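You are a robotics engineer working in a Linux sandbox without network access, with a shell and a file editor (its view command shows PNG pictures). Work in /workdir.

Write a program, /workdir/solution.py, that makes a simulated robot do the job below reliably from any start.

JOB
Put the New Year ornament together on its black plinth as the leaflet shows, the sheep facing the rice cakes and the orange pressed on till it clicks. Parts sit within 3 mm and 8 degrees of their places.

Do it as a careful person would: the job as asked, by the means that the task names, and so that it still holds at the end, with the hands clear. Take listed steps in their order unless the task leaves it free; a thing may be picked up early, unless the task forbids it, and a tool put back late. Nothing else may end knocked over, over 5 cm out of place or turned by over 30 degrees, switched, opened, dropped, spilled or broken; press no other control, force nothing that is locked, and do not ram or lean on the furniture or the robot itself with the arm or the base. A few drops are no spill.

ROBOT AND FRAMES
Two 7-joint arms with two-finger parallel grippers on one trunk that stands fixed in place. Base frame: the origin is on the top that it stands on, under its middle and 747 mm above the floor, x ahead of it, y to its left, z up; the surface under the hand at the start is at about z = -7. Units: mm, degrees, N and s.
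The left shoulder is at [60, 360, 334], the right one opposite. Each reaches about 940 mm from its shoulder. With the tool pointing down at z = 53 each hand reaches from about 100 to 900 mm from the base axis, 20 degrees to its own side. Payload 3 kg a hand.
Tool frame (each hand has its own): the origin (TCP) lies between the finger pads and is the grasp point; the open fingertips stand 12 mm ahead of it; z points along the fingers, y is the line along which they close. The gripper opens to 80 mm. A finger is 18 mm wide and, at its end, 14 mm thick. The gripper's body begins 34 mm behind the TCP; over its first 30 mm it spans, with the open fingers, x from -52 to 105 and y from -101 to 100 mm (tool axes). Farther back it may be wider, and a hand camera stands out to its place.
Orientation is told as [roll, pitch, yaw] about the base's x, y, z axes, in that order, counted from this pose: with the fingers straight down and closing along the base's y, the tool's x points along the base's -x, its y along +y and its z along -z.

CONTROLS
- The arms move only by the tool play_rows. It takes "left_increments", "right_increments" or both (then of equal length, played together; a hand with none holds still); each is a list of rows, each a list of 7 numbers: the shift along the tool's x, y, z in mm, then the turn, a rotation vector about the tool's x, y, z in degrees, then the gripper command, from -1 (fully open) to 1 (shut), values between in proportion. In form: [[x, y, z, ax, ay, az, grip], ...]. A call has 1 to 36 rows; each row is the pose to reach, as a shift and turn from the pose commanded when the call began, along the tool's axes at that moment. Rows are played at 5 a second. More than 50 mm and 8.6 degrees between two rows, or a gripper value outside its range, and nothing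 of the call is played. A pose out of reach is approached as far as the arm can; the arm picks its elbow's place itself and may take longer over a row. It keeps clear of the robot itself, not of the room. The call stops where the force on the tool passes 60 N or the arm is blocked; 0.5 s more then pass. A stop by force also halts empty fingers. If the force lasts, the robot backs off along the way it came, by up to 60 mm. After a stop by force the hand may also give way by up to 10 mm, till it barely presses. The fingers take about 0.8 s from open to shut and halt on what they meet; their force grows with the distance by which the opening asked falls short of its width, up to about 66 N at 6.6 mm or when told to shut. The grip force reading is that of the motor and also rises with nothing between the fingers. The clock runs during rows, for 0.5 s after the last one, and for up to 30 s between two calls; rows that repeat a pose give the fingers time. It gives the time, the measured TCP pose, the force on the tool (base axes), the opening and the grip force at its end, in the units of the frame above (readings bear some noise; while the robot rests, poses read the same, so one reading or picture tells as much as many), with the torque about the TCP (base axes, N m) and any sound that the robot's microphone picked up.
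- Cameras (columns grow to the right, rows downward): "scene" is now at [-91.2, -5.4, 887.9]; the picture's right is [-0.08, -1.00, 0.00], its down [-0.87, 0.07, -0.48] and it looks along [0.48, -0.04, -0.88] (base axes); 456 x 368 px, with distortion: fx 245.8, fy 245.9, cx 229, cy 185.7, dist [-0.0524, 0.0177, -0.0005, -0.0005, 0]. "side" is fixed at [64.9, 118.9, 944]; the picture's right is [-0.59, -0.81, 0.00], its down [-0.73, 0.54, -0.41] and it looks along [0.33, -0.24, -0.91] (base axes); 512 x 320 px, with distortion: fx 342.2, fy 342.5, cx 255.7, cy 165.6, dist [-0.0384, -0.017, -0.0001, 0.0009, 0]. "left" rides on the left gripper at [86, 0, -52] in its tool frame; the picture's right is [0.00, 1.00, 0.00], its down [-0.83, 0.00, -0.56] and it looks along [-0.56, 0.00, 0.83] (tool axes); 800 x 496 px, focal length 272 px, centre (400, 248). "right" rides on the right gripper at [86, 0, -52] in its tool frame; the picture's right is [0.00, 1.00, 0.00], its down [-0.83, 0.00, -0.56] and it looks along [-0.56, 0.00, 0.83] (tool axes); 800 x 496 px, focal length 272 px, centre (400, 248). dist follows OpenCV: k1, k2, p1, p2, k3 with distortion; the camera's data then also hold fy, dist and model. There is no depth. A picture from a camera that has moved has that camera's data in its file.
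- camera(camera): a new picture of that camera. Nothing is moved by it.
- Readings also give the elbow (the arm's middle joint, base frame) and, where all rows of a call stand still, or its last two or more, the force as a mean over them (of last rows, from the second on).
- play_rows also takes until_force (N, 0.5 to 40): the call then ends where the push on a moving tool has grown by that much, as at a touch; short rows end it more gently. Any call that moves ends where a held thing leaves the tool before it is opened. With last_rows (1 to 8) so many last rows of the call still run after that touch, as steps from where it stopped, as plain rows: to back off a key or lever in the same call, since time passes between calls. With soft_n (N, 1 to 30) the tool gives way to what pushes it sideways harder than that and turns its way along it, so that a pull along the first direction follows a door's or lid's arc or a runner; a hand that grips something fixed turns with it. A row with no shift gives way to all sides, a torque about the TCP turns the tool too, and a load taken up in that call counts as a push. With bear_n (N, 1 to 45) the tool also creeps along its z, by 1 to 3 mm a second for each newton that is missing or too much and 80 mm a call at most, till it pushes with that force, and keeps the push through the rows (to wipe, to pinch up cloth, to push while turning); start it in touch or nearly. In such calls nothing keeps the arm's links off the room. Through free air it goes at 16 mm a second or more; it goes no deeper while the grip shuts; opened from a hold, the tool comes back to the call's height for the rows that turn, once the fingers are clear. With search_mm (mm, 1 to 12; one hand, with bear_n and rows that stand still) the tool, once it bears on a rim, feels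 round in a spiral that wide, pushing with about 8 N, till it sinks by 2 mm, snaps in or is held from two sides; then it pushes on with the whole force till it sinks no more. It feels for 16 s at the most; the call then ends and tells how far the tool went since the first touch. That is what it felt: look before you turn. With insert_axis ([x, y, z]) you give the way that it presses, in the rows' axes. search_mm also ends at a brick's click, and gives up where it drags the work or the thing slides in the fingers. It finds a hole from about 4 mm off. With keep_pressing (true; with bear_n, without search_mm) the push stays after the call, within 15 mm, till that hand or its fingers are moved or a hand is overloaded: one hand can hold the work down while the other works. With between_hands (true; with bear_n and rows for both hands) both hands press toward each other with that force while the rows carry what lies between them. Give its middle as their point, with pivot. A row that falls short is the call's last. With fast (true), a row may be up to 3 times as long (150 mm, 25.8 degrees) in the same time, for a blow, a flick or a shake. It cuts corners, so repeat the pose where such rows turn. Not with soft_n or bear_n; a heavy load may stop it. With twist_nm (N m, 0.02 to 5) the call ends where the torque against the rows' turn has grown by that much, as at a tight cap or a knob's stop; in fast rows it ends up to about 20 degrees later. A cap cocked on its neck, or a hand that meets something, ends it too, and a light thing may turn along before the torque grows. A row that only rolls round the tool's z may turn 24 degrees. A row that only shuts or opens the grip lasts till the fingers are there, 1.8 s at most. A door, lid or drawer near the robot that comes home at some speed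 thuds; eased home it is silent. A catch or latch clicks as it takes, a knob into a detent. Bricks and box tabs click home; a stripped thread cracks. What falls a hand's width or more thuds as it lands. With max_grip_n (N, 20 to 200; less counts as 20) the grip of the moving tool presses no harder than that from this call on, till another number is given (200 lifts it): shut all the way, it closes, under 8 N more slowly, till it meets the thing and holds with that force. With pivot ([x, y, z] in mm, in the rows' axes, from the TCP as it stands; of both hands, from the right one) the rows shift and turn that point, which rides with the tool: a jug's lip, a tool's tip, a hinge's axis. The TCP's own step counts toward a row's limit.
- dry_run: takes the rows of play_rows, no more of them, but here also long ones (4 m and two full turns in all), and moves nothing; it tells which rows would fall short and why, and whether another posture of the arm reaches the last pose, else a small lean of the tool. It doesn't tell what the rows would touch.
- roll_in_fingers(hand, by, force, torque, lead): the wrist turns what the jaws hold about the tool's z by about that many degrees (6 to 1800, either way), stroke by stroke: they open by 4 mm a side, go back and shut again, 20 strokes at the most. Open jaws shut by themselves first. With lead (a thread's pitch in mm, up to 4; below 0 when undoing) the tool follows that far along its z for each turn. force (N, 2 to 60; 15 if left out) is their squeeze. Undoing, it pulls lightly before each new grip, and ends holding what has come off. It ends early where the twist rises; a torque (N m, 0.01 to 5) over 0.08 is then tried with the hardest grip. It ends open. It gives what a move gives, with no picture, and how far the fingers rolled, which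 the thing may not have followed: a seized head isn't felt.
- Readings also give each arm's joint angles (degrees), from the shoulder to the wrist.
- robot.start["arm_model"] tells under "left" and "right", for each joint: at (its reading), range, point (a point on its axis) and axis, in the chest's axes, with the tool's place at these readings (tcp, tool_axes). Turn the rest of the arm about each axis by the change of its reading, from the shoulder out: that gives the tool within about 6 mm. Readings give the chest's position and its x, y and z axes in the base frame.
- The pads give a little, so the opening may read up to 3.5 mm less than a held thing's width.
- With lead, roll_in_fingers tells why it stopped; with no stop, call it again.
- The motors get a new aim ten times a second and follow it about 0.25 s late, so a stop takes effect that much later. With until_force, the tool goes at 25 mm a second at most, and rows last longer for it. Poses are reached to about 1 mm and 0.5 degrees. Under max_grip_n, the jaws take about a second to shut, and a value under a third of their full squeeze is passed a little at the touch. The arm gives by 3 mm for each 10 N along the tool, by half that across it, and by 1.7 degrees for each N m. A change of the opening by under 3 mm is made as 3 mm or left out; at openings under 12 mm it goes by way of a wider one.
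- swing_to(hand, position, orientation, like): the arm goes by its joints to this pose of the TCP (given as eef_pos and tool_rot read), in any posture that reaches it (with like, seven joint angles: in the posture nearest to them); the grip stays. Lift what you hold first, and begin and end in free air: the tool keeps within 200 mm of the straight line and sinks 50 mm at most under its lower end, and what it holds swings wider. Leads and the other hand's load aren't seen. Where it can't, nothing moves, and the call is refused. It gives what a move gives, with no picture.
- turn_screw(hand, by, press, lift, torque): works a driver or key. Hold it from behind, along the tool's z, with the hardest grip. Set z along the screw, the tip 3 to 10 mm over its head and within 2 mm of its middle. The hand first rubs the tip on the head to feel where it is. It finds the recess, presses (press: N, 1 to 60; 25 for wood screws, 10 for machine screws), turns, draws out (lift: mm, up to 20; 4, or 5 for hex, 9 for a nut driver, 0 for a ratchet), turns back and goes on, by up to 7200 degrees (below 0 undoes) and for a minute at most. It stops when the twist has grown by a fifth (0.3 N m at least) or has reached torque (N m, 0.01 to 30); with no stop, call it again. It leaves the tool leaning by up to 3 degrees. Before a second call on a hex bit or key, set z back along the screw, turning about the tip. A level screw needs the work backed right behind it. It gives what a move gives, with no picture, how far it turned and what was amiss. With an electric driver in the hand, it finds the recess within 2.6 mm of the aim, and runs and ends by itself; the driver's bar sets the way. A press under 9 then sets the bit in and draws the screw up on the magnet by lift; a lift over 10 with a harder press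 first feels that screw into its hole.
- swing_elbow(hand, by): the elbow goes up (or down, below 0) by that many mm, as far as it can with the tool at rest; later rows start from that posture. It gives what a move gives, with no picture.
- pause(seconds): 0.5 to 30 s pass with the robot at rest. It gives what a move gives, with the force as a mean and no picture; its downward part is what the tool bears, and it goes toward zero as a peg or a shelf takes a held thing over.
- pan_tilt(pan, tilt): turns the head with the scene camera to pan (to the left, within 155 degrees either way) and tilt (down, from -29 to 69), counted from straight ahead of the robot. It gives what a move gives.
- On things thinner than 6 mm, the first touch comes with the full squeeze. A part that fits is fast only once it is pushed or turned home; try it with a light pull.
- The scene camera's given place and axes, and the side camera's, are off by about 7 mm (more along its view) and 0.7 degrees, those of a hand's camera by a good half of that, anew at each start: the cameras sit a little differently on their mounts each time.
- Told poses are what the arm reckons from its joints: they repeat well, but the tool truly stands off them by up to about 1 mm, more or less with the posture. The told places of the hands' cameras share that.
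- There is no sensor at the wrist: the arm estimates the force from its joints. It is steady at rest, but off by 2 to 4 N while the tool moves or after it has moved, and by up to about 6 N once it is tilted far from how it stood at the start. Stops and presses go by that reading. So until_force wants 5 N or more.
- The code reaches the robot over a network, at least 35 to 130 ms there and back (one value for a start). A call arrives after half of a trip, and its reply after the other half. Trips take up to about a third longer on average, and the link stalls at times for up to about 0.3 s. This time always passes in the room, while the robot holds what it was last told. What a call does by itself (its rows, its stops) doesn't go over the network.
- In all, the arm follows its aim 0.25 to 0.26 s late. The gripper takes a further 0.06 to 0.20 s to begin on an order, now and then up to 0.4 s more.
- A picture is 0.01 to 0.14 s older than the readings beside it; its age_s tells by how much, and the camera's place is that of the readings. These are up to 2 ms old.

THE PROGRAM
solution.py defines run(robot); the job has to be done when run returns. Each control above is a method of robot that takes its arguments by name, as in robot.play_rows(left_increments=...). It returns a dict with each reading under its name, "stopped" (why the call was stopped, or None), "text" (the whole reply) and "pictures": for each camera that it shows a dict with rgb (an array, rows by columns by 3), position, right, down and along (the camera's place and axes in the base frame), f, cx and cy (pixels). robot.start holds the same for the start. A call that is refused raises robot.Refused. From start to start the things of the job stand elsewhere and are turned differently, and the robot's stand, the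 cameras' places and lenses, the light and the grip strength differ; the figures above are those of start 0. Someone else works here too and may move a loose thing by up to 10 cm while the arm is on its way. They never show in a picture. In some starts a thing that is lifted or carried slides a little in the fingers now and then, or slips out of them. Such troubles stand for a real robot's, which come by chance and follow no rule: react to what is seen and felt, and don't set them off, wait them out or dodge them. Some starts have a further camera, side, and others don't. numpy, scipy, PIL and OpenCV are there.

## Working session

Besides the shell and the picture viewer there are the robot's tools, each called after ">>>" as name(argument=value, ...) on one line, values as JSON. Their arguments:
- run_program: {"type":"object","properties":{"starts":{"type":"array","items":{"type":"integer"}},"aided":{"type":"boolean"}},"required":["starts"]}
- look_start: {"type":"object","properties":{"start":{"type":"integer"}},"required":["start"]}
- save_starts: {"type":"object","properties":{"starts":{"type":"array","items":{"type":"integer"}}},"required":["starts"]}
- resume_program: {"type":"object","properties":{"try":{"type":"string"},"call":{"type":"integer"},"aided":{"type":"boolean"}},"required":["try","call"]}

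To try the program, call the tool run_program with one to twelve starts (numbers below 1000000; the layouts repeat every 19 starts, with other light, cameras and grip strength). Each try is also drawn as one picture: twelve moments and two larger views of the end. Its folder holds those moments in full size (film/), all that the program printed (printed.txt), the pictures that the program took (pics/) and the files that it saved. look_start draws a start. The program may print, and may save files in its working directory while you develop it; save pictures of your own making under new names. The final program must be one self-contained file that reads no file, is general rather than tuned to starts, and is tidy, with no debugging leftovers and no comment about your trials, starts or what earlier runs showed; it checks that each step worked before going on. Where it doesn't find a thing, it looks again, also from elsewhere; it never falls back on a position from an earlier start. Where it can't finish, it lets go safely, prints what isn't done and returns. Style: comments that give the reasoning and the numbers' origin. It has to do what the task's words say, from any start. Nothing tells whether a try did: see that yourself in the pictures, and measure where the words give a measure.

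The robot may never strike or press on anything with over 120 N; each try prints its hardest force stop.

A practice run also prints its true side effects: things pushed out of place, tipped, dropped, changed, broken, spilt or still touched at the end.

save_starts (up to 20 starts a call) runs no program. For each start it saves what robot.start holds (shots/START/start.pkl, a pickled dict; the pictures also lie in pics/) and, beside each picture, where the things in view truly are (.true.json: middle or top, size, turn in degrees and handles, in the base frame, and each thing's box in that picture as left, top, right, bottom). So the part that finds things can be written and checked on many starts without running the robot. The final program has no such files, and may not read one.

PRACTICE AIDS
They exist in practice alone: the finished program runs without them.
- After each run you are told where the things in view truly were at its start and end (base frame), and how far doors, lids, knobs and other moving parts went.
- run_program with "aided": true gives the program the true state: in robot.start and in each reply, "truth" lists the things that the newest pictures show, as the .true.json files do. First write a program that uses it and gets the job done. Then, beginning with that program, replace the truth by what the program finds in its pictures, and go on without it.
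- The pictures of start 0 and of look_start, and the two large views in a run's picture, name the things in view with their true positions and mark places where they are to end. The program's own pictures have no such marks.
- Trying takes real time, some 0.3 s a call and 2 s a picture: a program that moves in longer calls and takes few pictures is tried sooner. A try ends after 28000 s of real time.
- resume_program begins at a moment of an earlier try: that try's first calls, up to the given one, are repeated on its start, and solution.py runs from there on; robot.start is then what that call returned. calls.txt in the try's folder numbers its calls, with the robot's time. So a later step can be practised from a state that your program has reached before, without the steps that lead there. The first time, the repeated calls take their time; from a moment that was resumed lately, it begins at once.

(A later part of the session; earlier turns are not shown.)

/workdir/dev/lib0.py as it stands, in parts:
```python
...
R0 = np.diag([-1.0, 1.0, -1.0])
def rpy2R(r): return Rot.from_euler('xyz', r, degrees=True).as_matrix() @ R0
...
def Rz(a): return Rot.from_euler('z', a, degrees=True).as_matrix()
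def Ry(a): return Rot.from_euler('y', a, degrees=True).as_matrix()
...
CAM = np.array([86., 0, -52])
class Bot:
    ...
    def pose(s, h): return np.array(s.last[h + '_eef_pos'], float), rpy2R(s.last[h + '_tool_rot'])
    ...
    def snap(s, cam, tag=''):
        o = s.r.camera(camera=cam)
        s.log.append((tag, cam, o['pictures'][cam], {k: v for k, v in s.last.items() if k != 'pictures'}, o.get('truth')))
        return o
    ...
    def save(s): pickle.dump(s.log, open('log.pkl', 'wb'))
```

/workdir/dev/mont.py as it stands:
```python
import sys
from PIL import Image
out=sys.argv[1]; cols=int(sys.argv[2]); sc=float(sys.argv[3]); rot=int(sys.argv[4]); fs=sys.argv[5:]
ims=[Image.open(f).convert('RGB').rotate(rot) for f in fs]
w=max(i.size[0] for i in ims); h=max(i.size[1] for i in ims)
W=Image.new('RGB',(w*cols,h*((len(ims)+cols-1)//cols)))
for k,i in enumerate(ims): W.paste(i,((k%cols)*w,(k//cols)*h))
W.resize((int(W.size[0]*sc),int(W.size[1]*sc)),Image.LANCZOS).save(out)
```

View /workdir/v/a.png

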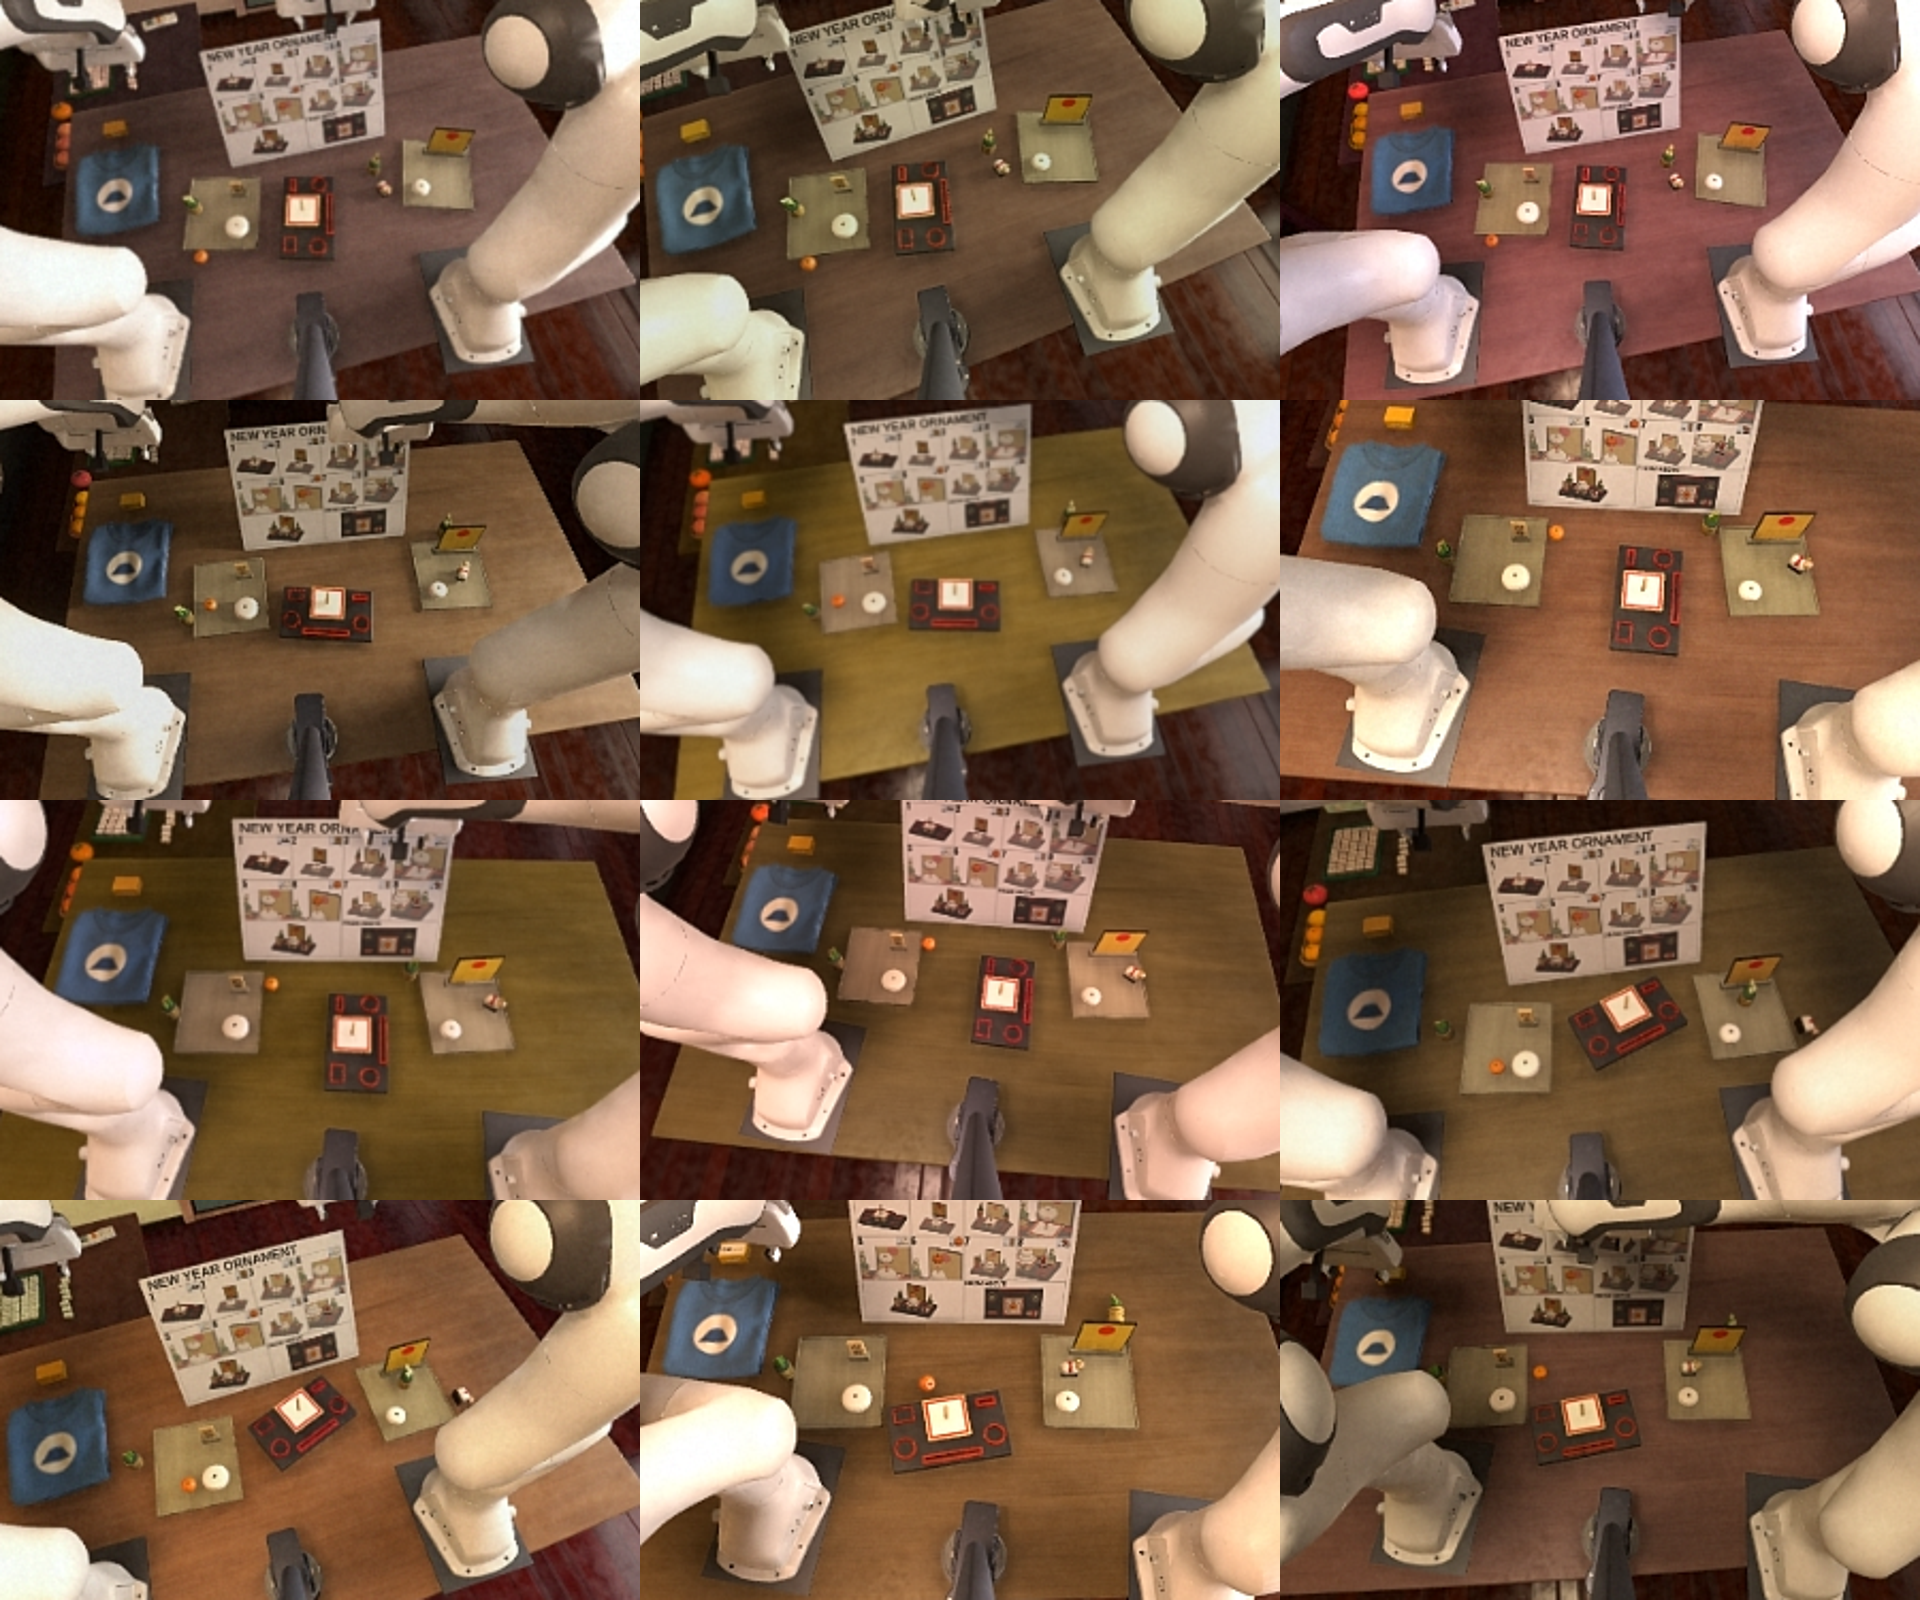

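```bash
cd /workdir; cat dev/lib0.py > solution.py; cat >> solution.py <<'EOF'
def run(robot):
    b = Bot(robot)
    Q = []
    def go(h, p, R, n=1):
        p0, Ra = b.pose(h); w = Rot.from_matrix(Ra.T @ R).as_rotvec()
        for k in range(1, n + 1):
            pk = p0 + (np.array(p) - p0) * k / n; Rk = Ra @ Rot.from_rotvec(w * k / n).as_matrix()
            b.go(h, pk, Rk)
            Q.append((h, pk, Rk, b.pose(h), b.last[h + '_joint angles']))
    go('left', [400, 250, 400], R0); go('right', [400, -250, 400], R0)
    # the right hand photographs the left one
    go('left', [400, 120, 380], R0)
    for yaw in (0, -90, 90, 45):
        go('left', [400, 120, 380], Rz(yaw) @ R0)
        for z, pitch in ((420, -45), (330, -60)):
            R = Rz(90) @ Ry(pitch) @ R0
            go('right', np.array([400, -170, z]) - R @ CAM, R)
            b.snap('right', 'grip')
    b.grip['left'] = 0.3
    go('left', [400, 120, 380], Rz(90) @ R0); go('left', [400, 120, 380], Rz(90) @ R0); b.snap('right', 'grip'); b.snap('left', 'grip')
    b.grip['left'] = 1
    go('left', [400, 120, 380], Rz(90) @ R0); go('left', [400, 120, 380], Rz(90) @ R0); b.snap('right', 'grip'); b.snap('left', 'grip')
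    b.grip['left'] = -1
    go('right', [400, -250, 400], R0)
    go('left', [250, 600, 400], R0)
    o = robot.dry_run(right_increments=[[0, 200, 200, 0, 0, 0, -1], [0, 200, 200, 0, 0, 170, -1], [0, 200, 200, 0, 0, -170, -1], [250, -100, 380, 0, 0, 0, -1], [-600, 0, 0, 0, 0, 0, -1]])
    print({k: v for k, v in o.items() if k not in ('truth', 'pictures')})
    o = robot.dry_run(right_increments=[[0, 200, 200, 0, 0, 0, -1]])
    print({k: v for k, v in o.items() if k not in ('truth', 'pictures')})
    rng = np.random.default_rng(0)
    for k in range(40):
        p = [rng.uniform(230, 380), rng.uniform(-330, 250), rng.uniform(190, 260)]
        az = rng.uniform(0, 360); t = rng.choice([0, 20, 40, 55])
        R = Rz(az) @ Ry(t) @ Rz(-az) @ Rz(rng.uniform(-80, 80)) @ R0
        if np.hypot(p[0] - 60, p[1] + 360) < 280: continue
        if (R[:, 2][0] < -0.3): p[2] += 100
        go('right', p, R, 3)
    go('right', [400, -250, 400], R0)
    o = robot.swing_to(hand='right', position=[350, -100, 380], orientation=[0, 0, 120], like=[35, -20, 0, 140, 0, 60, -90])
    print(o['text'])
    b.last = o
    go('right', [350, -100, 350], Rz(120) @ R0)
    go('right', [350, -100, 250], Rz(120) @ R0)
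    pickle.dump(Q, open('Q.pkl', 'wb'))
    b.save()
EOF
```

```text
(no output)
```

>>> run_program(starts=[0])

```text
start 0: the program ran to its end; ended at 150 s after 150 calls; force stops 0; side effects: none; picture: runs/005_start0/film.png
truly, at the start (base frame, mm): ornament plinth middle [352.0, -97.0, 42.0], turned 7.0 degrees; large rice cake middle [294.0, 104.0, 9.0], turned -81.0 degrees; small rice cake middle [355.0, -311.0, 8.0], turned -81.0 degrees; gold screen middle [472.0, -355.0, 53.0], turned -81.0 degrees; bamboo decoration middle [381.0, 53.0, 31.0], turned 26.0 degrees; bamboo decoration middle [520.0, -327.0, 31.0], turned -40.0 degrees; greeting sign middle [383.0, 118.0, 29.0], turned -81.0 degrees; clay sheep middle [446.0, -216.0, 12.0], turned -15.0 degrees; wooden orange middle [253.0, 240.0, 4.0], turned 164.0 degrees; ornament leaflet middle [593.0, -62.0, 126.0], turned -82.0 degrees; rice cake board middle [330.0, 148.0, 4.0], turned -81.0 degrees; blue t-shirt middle [415.0, 420.0, 4.0], its own corners (two of the hem, then the upper outer ends) [[530.0, 462.0, 4.0], [540.0, 396.0, 1.0], [455.0, 353.0, 2.0], [435.0, 497.0, 4.0]], the middle of its top edge [537.0, 441.0, 0.0], 27% lying open; gold screen board middle [409.0, -346.0, 4.0], turned -81.0 degrees; yuzu soap middle [611.0, 456.0, 12.0], turned -81.0 degrees
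truly, at the end (base frame, mm): ornament plinth middle [352.0, -97.0, 42.0], turned 7.0 degrees; large rice cake middle [294.0, 104.0, 9.0], turned -81.0 degrees; small rice cake middle [355.0, -311.0, 8.0], turned -81.0 degrees; gold screen middle [472.0, -355.0, 53.0], turned -81.0 degrees; bamboo decoration middle [381.0, 53.0, 31.0], turned 26.0 degrees; bamboo decoration middle [520.0, -327.0, 31.0], turned -40.0 degrees; greeting sign middle [383.0, 118.0, 29.0], turned -81.0 degrees; clay sheep middle [446.0, -216.0, 12.0], turned -15.0 degrees; wooden orange middle [253.0, 240.0, 4.0], turned 164.0 degrees; ornament leaflet middle [593.0, -62.0, 126.0], turned -82.0 degrees; rice cake board middle [330.0, 148.0, 4.0], turned -81.0 degrees; gold screen board middle [409.0, -346.0, 4.0], turned -81.0 degrees
 None [155.0, -7.8, -97.8, 128.1, 162.2, -32.9, -120.3] [] 133.9
go right [359.4  -2.  224.4] err [-30.7 -26.1  21.6] 43.6 None [156.1, -7.7, -98.7, 128.0, 161.7, -33.0, -118.8] [] 134.7
go right [376.7  12.1 212.4] err [-48.  -40.   32.5] 67.08 None [158.5, -6.7, -101.5, 128.0, 163.4, -32.6, -120.0] [] 135.5
go right [324.7 -12.2 282.4] err [  4.3 -15.8 -37.2] 19.75 None [158.3, -6.7, -101.5, 127.9, 163.4, -32.7, -120.1] [] 136.3
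go right [320.7   3.6 319.9] err [  8.3 -31.6 -74.7] 39.41 None [158.3, -6.7, -101.5, 127.9, 163.4, -32.7, -120.1] [] 137.0
go right [316.7  19.3 357.4] err [  12.3  -47.3 -112.2] 59.07 None [158.3, -6.7, -101.5, 127.9, 163.4, -32.7, -120.1] [] 137.8
go right [333.2 -94.4 269.2] err [ -4.7  65.4 -23. ] 31.3 None [157.1, -6.3, -100.6, 128.0, 164.3, -32.7, -121.0] [] 138.6
go right [ 337.4 -160.8  293.2] err [ -8.8 130.6 -47.2] 62.21 None [156.7, -6.0, -100.4, 128.1, 164.7, -32.6, -120.9] [] 139.4
go right [ 341.6 -227.2  317.2] err [-12.7 196.  -71. ] 93.11 None [156.1, -5.7, -99.9, 128.3, 164.8, -32.6, -120.6] [] 140.2
go right [315.7  38.1 271.8] err [ 12.2 -61.3 -19.8] 16.53 None [152.9, -7.1, -96.2, 127.3, 164.8, -32.7, -121.7] [] 140.9
go right [302.5 107.4 297.4] err [  24.2 -126.6  -43.4] 34.15 None [152.2, -7.5, -94.9, 127.1, 164.5, -32.6, -121.4] [] 141.7
go right [289.3 176.6 323.1] err [  36.6 -191.5  -67.5] 50.55 None [151.8, -9.3, -94.3, 126.6, 164.2, -32.7, -122.5] [] 142.5
go right [ 400. -250.  400.] err [ -71.2  225.6 -138.6] 23.33 None [140.2, -8.4, -83.7, 127.7, 164.7, -32.7, -123.3] [] 143.5
time_s: 148.1
left_eef_pos: [249.3, 599.9, 400.2]
left_tool_rot: [-0.2, -0.1, 0.2]
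left_force: [3.2, -0.4, 1.1]
left_wrist_torque: [-0.01, 0.13, 0.17]
left_finger_gap: 80.0
left_grip_force: 0.0
left_joint angles: [4.6, -64.4, -38.4, 146.8, -33.9, 91.4, -15.1]
left_elbow: [-192.0, 431.9, 528.9]
right_eef_pos: [349.8, -100.7, 379.8]
right_tool_rot: [0.2, -0.1, 120.0]
right_force: [-0.5, -0.3, 1.8]
right_wrist_torque: [-0.07, 0.04, 0.04]
right_finger_gap: 80.0
right_grip_force: 0.0
right_joint angles: [37.0, -30.0, 4.1, 141.1, 2.4, 69.0, -80.3]
right_elbow: [-13.0, -407.1, 649.0]
chest position: [0.1, -0.0, 334.1]
chest axes: [[1.0, 0.0, 0.0], [0.0, 1.0, 0.0], [0.0, 0.0, 1.0]]
head pan, tilt: [-4.5, 61.3]
go right [ 350. -100.  350.] err [-0.1  0.4 -0.1] 0.3 None [37.1, -28.9, 4.5, 144.8, 2.2, 63.9, -80.0] [] 148.9
go right [ 350. -100.  250.] err [-0.2  0.2 -0.1] 0.14 None [37.1, -20.9, 4.9, 153.9, 2.6, 47.1, -80.1] [] 150.2
```

```bash
cd /workdir; R=runs/005_start0; grep -n "^{" $R/printed.txt | cut -c1-1800; grep "^go right" $R/printed.txt | sed -n 10,70p | cut -c1-150; ls $R/pics/*.png; python3 dev/mont.py v/a.png 3 0.83 180 $(ls $R/pics/*.png | tail -n +5)
```

```text
22:{'stopped': None, 'text': "right hand would fall short: row 2, 3, 4, 5 (row 2: the arm would meet the robot's body; short by 0.0 mm and 48.0 degrees; no clear posture reaches the last pose from here)", 'right hand would fall short': "row 2, 3, 4, 5 (row 2: the arm would meet the robot's body; short by 0.0 mm and 48.0 degrees; no clear posture reaches the last pose from here)"}
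23:{'stopped': None, 'text': 'every row is in reach', 'every row is in reach': ''}
go right [ 400. -250.  400.] err [-1.2  0.1 -0.6] 0.42 None [3.3, -37.8, 12.0, 143.3, 7.7, 73.9, 11.2] [] 34.0
go right [ 374.4 -224.4  330.4] err [ 0.2  0.  -0.2] 0.28 None [10.9, -38.0, 11.5, 153.7, 7.8, 64.0, -5.4] [] 38.3
go right [ 350.  -199.   261.6] err [0.1 0.4 0.1] 0.24 None [18.6, -34.6, 11.2, 162.3, 8.0, 52.0, -21.3] [] 39.5
go right [ 325.5 -173.5  192.9] err [-0.3  0.4 -0.1] 0.31 None [25.9, -26.0, 11.0, 168.1, 8.1, 37.8, -36.4] [] 40.7
go right [323.8 -84.4 237.9] err [0.5 0.2 1.1] 0.15 None [31.7, -15.6, 8.4, 149.1, 21.0, 58.2, -34.5] [] 41.9
go right [322.4   4.4 283. ] err [ 0.2 -0.2 -0.3] 0.14 None [33.8, -3.7, 7.9, 131.4, 33.9, 74.4, -30.4] [] 43.2
go right [321.   93.1 328.1] err [0.4 0.3 0.5] 0.17 None [34.2, 8.3, 9.3, 115.2, 47.9, 86.8, -23.2] [] 44.4
go right [291.1 118.  283.2] err [ 0.5 -0.4 -0.1] 0.24 None [38.9, 0.0, 13.9, 131.5, 57.2, 56.7, -37.2] [] 45.6
go right [260.7 142.7 237.8] err [-0.5  0.  -0.5] 0.15 None [45.8, 0.6, 21.1, 139.2, 86.6, 26.2, -65.5] [] 46.9
go right [230.4 167.3 192.4] err [-0.8 -0.2  0.1] 0.22 None [60.3, 9.1, 12.4, 133.2, 156.4, 17.7, -140.2] [] 48.2
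go right [256.8  59.3 201.5] err [ 1.  -0.1 -0.1] 0.29 None [159.4, 7.0, -89.6, 139.6, 164.3, -0.5, -106.9] [] 50.5
go right [284.  -48.4 210.6] err [-18.9  81.6  -8.2] 30.97 None [163.2, 6.6, -95.0, 139.4, 164.9, -6.9, -99.8] [] 51.5
go right [ 311.2 -156.2  219.6] err [-43.2 180.2 -17.9] 69.05 None [163.5, 6.2, -96.0, 139.4, 164.8, -8.8, -97.3] [] 52.3
go right [288.9  31.1 212.2] err [-13.8  -5.7  -7. ] 20.58 None [114.3, 2.8, -48.1, 134.8, 164.8, -15.3, -108.8] [] 54.0
go right [309.7  38.2 222.6] err [-16.3  -6.8  -9.4] 23.52 None [44.6, 11.2, 20.7, 121.6, 163.1, -32.7, -135.1] [] 57.2
go right [330.6  45.4 233.1] err [-37.2 -13.9 -20.9] 52.46 None [44.3, 11.5, 21.0, 121.4, 163.1, -33.0, -136.3] [] 58.0
go right [306.5  36.8 220.9] err [ 0.6 -0.6 -1.6] 0.59 None [120.1, 23.0, -52.8, 119.7, 163.5, -33.1, -100.4] [] 59.8
go right [319.7  42.  229.5] err [-12.5  -5.9 -10.3] 32.45 None [120.0, 22.9, -52.7, 119.7, 163.4, -33.0, -100.5] [] 60.5
go right [332.8  47.3 238.2] err [-24.  -12.2 -20.1] 61.65 None [122.3, 24.8, -54.7, 119.8, 162.9, -32.9, -96.1] [] 61.3
go right [318.6  15.  216. ] err [ 0.4 -1.3 -0.6] 0.57 None [125.4, 27.1, -59.3, 121.9, 163.2, -32.7, -119.6] [] 62.5
go right [328.4  -5.2 213.8] err [-0.7  1.3  1. ] 0.55 None [127.4, 29.6, -62.8, 123.2, 164.2, -32.9, -143.5] [] 63.7
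go right [338.2 -25.3 211.7] err [-0.1  0.2  0.3] 0.28 None [126.9, 26.5, -57.9, 129.5, 145.8, -31.5, -146.8] [] 64.8
go right [320.  -16.2 212.2] err [ 0.6 -0.4 -0.2] 0.28 None [141.5, 20.2, -70.6, 136.9, 143.1, -21.3, -110.3] [] 66.4
go right [301.8  -7.4 212.4] err [-0.2 -0.   0.4] 0.38 None [162.5, 30.9, -88.1, 145.7, 146.0, -4.8, -71.4] [] 68.0
go right [283.7   1.5 212.5] err [13.6 -6.2 -1.6] 26.14 None [163.7, 33.3, -91.6, 145.5, 162.7, -2.0, -78.7] [] 69.0
go right [294.4  59.  209.2] err [-0.1  0.7  0.7] 0.28 None [113.2, 11.1, -42.1, 128.6, 150.2, -18.1, -97.4] [] 70.4
go right [291.6 122.7 207.6] err [  0.1 -17.2  -1.1] 6.28 None [64.6, 19.2, 4.2, 110.0, 164.7, -32.3, -131.3] [] 71.7
go right [288.7 186.4 205.9] err [  3.3 -79.9   0.5] 29.64 None [64.2, 19.3, 4.6, 109.8, 164.8, -32.3, -132.0] [] 72.6
go right [310.7   7.3 221.4] err [-13.1  65.4 -12.5] 13.87 None [59.9, 15.9, 6.8, 114.7, 164.7, -32.5, -127.4] [] 73.5
go right [329.4 -91.9 236.4] err [-27.4 141.2 -25. ] 30.11 None [54.5, 13.4, 10.6, 118.1, 164.5, -32.5, -124.8] [] 74.3
go right [ 348.1 -191.2  251.4] err [-44.3 227.1 -39.6] 47.82 None [50.6, 12.2, 13.3, 119.9, 164.8, -32.5, -123.6] [] 75.1
go right [286.7   1.  223.1] err [ 16.8  33.  -12.3] 23.97 None [51.7, 12.2, 12.8, 120.2, 163.4, -32.7, -121.5] [] 75.9
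go right [269.6 -33.9 234.4] err [ 33.   67.5 -23.6] 48.46 None [52.0, 12.1, 12.6, 120.3, 163.1, -32.8, -120.6] [] 76.7
go right [252.5 -68.8 245.7] err [ 50.4 101.2 -35.9] 73.03 None [51.9, 12.0, 12.6, 120.6, 163.1, -32.5, -120.6] [] 77.5
go right [288.6  93.7 245.1] err [ 13.3 -61.3 -35.4] 24.94 None [52.1, 12.0, 12.6, 120.7, 163.0, -32.5, -120.4] [] 78.2
go right [274.3 155.1 280.3] err [  27.8 -121.8  -70.6] 49.54 None [51.8, 12.1, 12.9, 120.5, 163.1, -32.5, -121.1] [] 79.0
go right [259.9 216.4 315.6] err [  41.  -181.9 -106.1] 73.76 None [51.0, 12.3, 13.4, 120.2, 164.2, -32.7, -122.7] [] 79.8
go right [299.3  97.6 214.7] err [  1.6 -59.7  -5.8] 11.73 None [52.6, 12.9, 12.9, 119.7, 162.1, -33.1, -120.1] [] 80.5
go right [297.7 160.6 219.8] err [   3.1 -119.8  -12. ] 24.07 None [60.7, 13.1, 4.2, 119.1, 164.7, -32.7, -122.3] [] 81.3
go right [296.1 223.7 225. ] err [   4.7 -179.6  -18.3] 36.41 None [61.5, 13.5, 4.0, 118.8, 163.5, -32.6, -120.8] [] 82.1
go right [327.  102.9 211.9] err [-22.8 -50.3  -5.1] 6.56 None [60.3, 14.7, 4.8, 116.9, 164.8, -32.8, -121.4] [] 82.9
go right [353.1 161.6 217. ] err [ -44.6 -100.4  -11.4] 13.52 None [57.9, 15.8, 7.0, 115.3, 164.8, -32.6, -121.1] [] 83.7
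go right [379.3 220.4 222.2] err [ -66.8 -150.8  -16.5] 20.07 None [54.0, 17.1, 10.9, 113.6, 164.8, -32.7, -120.9] [] 84.4
go right [324.3  16.6 217.6] err [ 0.1  0.3 -0.2] 0.56 None [20.0, 11.1, 39.5, 122.8, 164.8, -29.7, -144.5] [] 85.6
go right [336.1 -36.5 229.5] err [-0.6 -0.4 -0.5] 0.47 None [-28.0, 13.7, 81.0, 128.8, 164.7, -30.7, -169.0] [] 86.8
go right [347.9 -89.5 241.4] err [-0.7  0.3 -1.8] 0.9 None [-53.1, 19.5, 98.9, 133.2, 164.1, -32.6, -193.3] [] 87.9
go right [313.9 -28.5 278. ] err [ 33.4 -61.  -38.6] 20.78 None [-53.1, 19.4, 98.9, 133.2, 163.9, -32.6, -193.2] [] 88.7
go right [280.6  32.2 316.5] err [  65.  -119.2  -77.3] 41.53 None [-52.8, 19.2, 99.0, 133.3, 164.0, -32.5, -192.8] [] 89.5
go right [247.2  92.8 354.9] err [  97.3 -178.9 -115.8] 61.84 None [-51.8, 19.5, 98.2, 133.0, 164.1, -32.8, -192.8] [] 90.3
go right [355.4  17.7 226.2] err [ -8.6 -82.6  10.2] 6.13 None [-40.6, 17.8, 89.9, 130.0, 163.4, -33.0, -189.2] [] 91.0
go right [366.3 121.4 213.3] err [ -19.1 -175.1   20.8] 13.34 None [-35.5, 17.2, 86.3, 129.0, 162.5, -32.5, -186.7] [] 91.8
go right [377.2 225.2 200.4] err [ -28.7 -269.7   33.5] 19.98 None [-29.0, 16.0, 80.1, 127.1, 164.6, -32.9, -188.0] [] 92.6
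go right [350.1 -46.9 224.7] err [-1.4  0.9  5.5] 17.7 None [-21.8, 11.8, 73.6, 127.3, 164.5, -32.5, -168.3] [] 93.8
go right [351.7 -49.2 215.5] err [-2.8  3.1 14.8] 45.88 None [-18.1, 10.7, 70.2, 127.1, 164.4, -32.8, -160.2] [] 94.8
go right [353.4 -51.6 206.3] err [-4.2  4.4 24.1] 76.66 None [-17.4, 9.6, 69.3, 127.5, 164.7, -32.4, -155.4] [] 95.5
go right [336.4 -55.9 272. ] err [ 12.7   8.8 -41.6] 23.08 None [-17.4, 9.7, 69.4, 127.5, 164.7, -32.4, -155.5] [] 96.3
go right [323.6 -64.5 313.6] err [ 25.5  17.4 -83.2] 46.23 None [-17.4, 9.7, 69.4, 127.5, 164.7, -32.4, -155.5] [] 97.1
go right [310.8 -73.2 355.2] err [  38.3   26.1 -124.8] 69.39 None [-17.4, 9.7, 69.4, 127.5, 164.7, -32.4, -155.5] [] 97.8
go right [ 355.9 -128.6  269.9] err [ -6.9  80.6 -38.8] 31.1 None [-18.2, 9.4, 70.1, 127.6, 164.8, -32.5, -155.1] [] 98.6
go right [ 362.6 -210.1  309.4] err [-13.9 160.4 -77.8] 62.57 None [-20.0, 9.4, 71.9, 127.8, 164.6, -32.6, -155.1] [] 99.4
go right [ 369.4 -291.7  348.9] err [ -19.7  240.8 -115.9] 93.73 None [-20.4, 9.2, 72.0, 127.8, 164.8, -32.7, -154.9] [] 100.2
runs/005_start0/pics/000_left.png
runs/005_start0/pics/000_right.png
runs/005_start0/pics/000_scene.png
runs/005_start0/pics/000_side.png
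runs/005_start0/pics/007_right.png
runs/005_start0/pics/009_right.png
runs/005_start0/pics/013_right.png
runs/005_start0/pics/015_right.png
runs/005_start0/pics/019_right.png
runs/005_start0/pics/021_right.png
runs/005_start0/pics/024_right.png
runs/005_start0/pics/027_right.png
runs/005_start0/pics/030_right.png
runs/005_start0/pics/031_left.png
runs/005_start0/pics/034_right.png
runs/005_start0/pics/035_left.png
```

View /workdir/v/a.png

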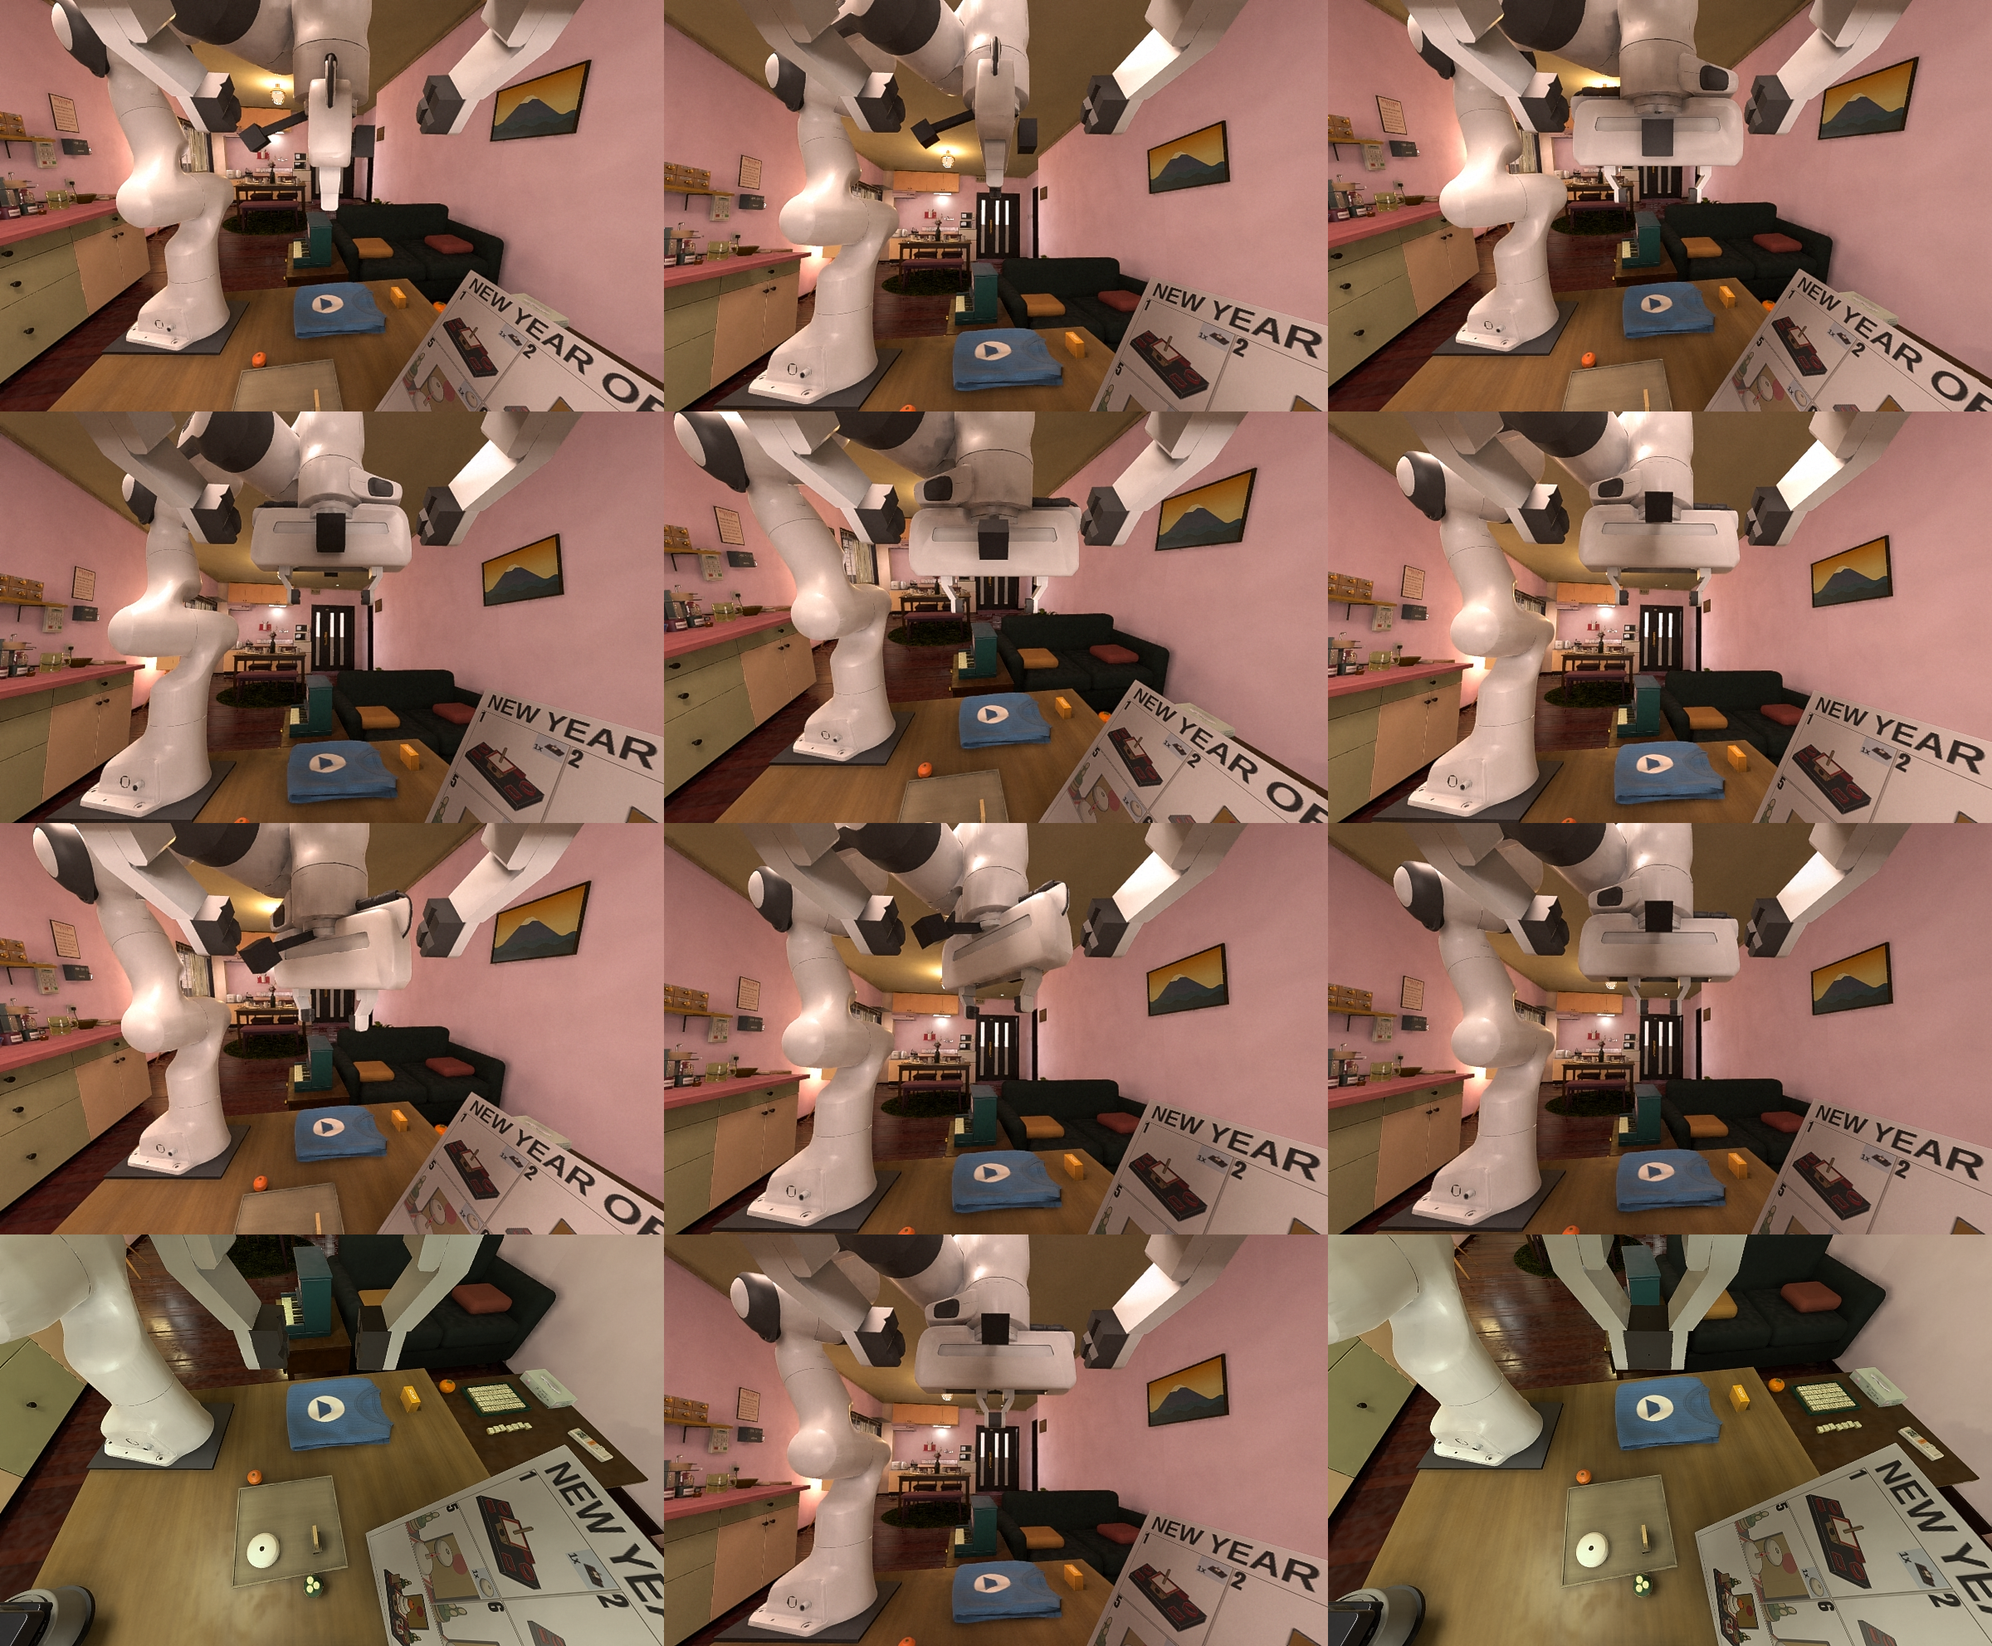

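```bash
cd /workdir; cat > dev/g1.py <<'EOF'
import sys; sys.path.insert(0,'dev')
from lib0 import *
import cv2
L=pickle.load(open('runs/005_start0/log.pkl','rb'))
tiles=[]
for i,axes in ((0,'xz'),(1,'xz'),(2,'yz'),(4,'yz')):
    tag,cam,pic,rd,_=L[i]
    p=np.array(rd['left_eef_pos']); R=rpy2R(rd['left_tool_rot'])
    # rectify on the tool's mid plane
    sc=3.2; a=np.arange(-140*sc,140*sc)/sc; b=np.arange(-190*sc,25*sc)/sc
    A,B=np.meshgrid(a,b)
    P=np.stack([A,0*A,B],-1) if axes=='xz' else np.stack([0*A,A,B],-1)
    W=P@R.T+p-pic['position']
    u=pic['cx']+pic['f']*(W@pic['right'])/(W@pic['along']); v=pic['cy']+pic['f']*(W@pic['down'])/(W@pic['along'])
    im=cv2.remap(pic['rgb'],u.astype('f4'),v.astype('f4'),cv2.INTER_CUBIC)
    for x in range(-140,140,20):
        cv2.line(im,(int((x+140)*sc),0),(int((x+140)*sc),im.shape[0]),(0,255,255) if x else (255,0,0),1); cv2.putText(im,str(x),(int((x+140)*sc),12),0,.4,(255,255,0))
    for z in range(-180,25,20):
        cv2.line(im,(0,int((z+190)*sc)),(im.shape[1],int((z+190)*sc)),(0,255,255) if z else (255,0,0),1); cv2.putText(im,str(z),(0,int((z+190)*sc)),0,.4,(255,255,0))
    print(i,(pic['position']-p)@R)
    tiles.append(im)
cv2.imwrite('v/a.png',np.vstack([np.hstack(tiles[:2]),np.hstack(tiles[2:])])[...,::-1])
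EOF
python3 dev/g1.py
```

```text
0 [   0.4 -290.1  -39.3]
1 [  -1.  -290.4   51.1]
2 [-289.1          -0.33001172  -40.10063706]
4 [ 2.90300081e+02 -2.75609437e-01 -3.94995791e+01]
```

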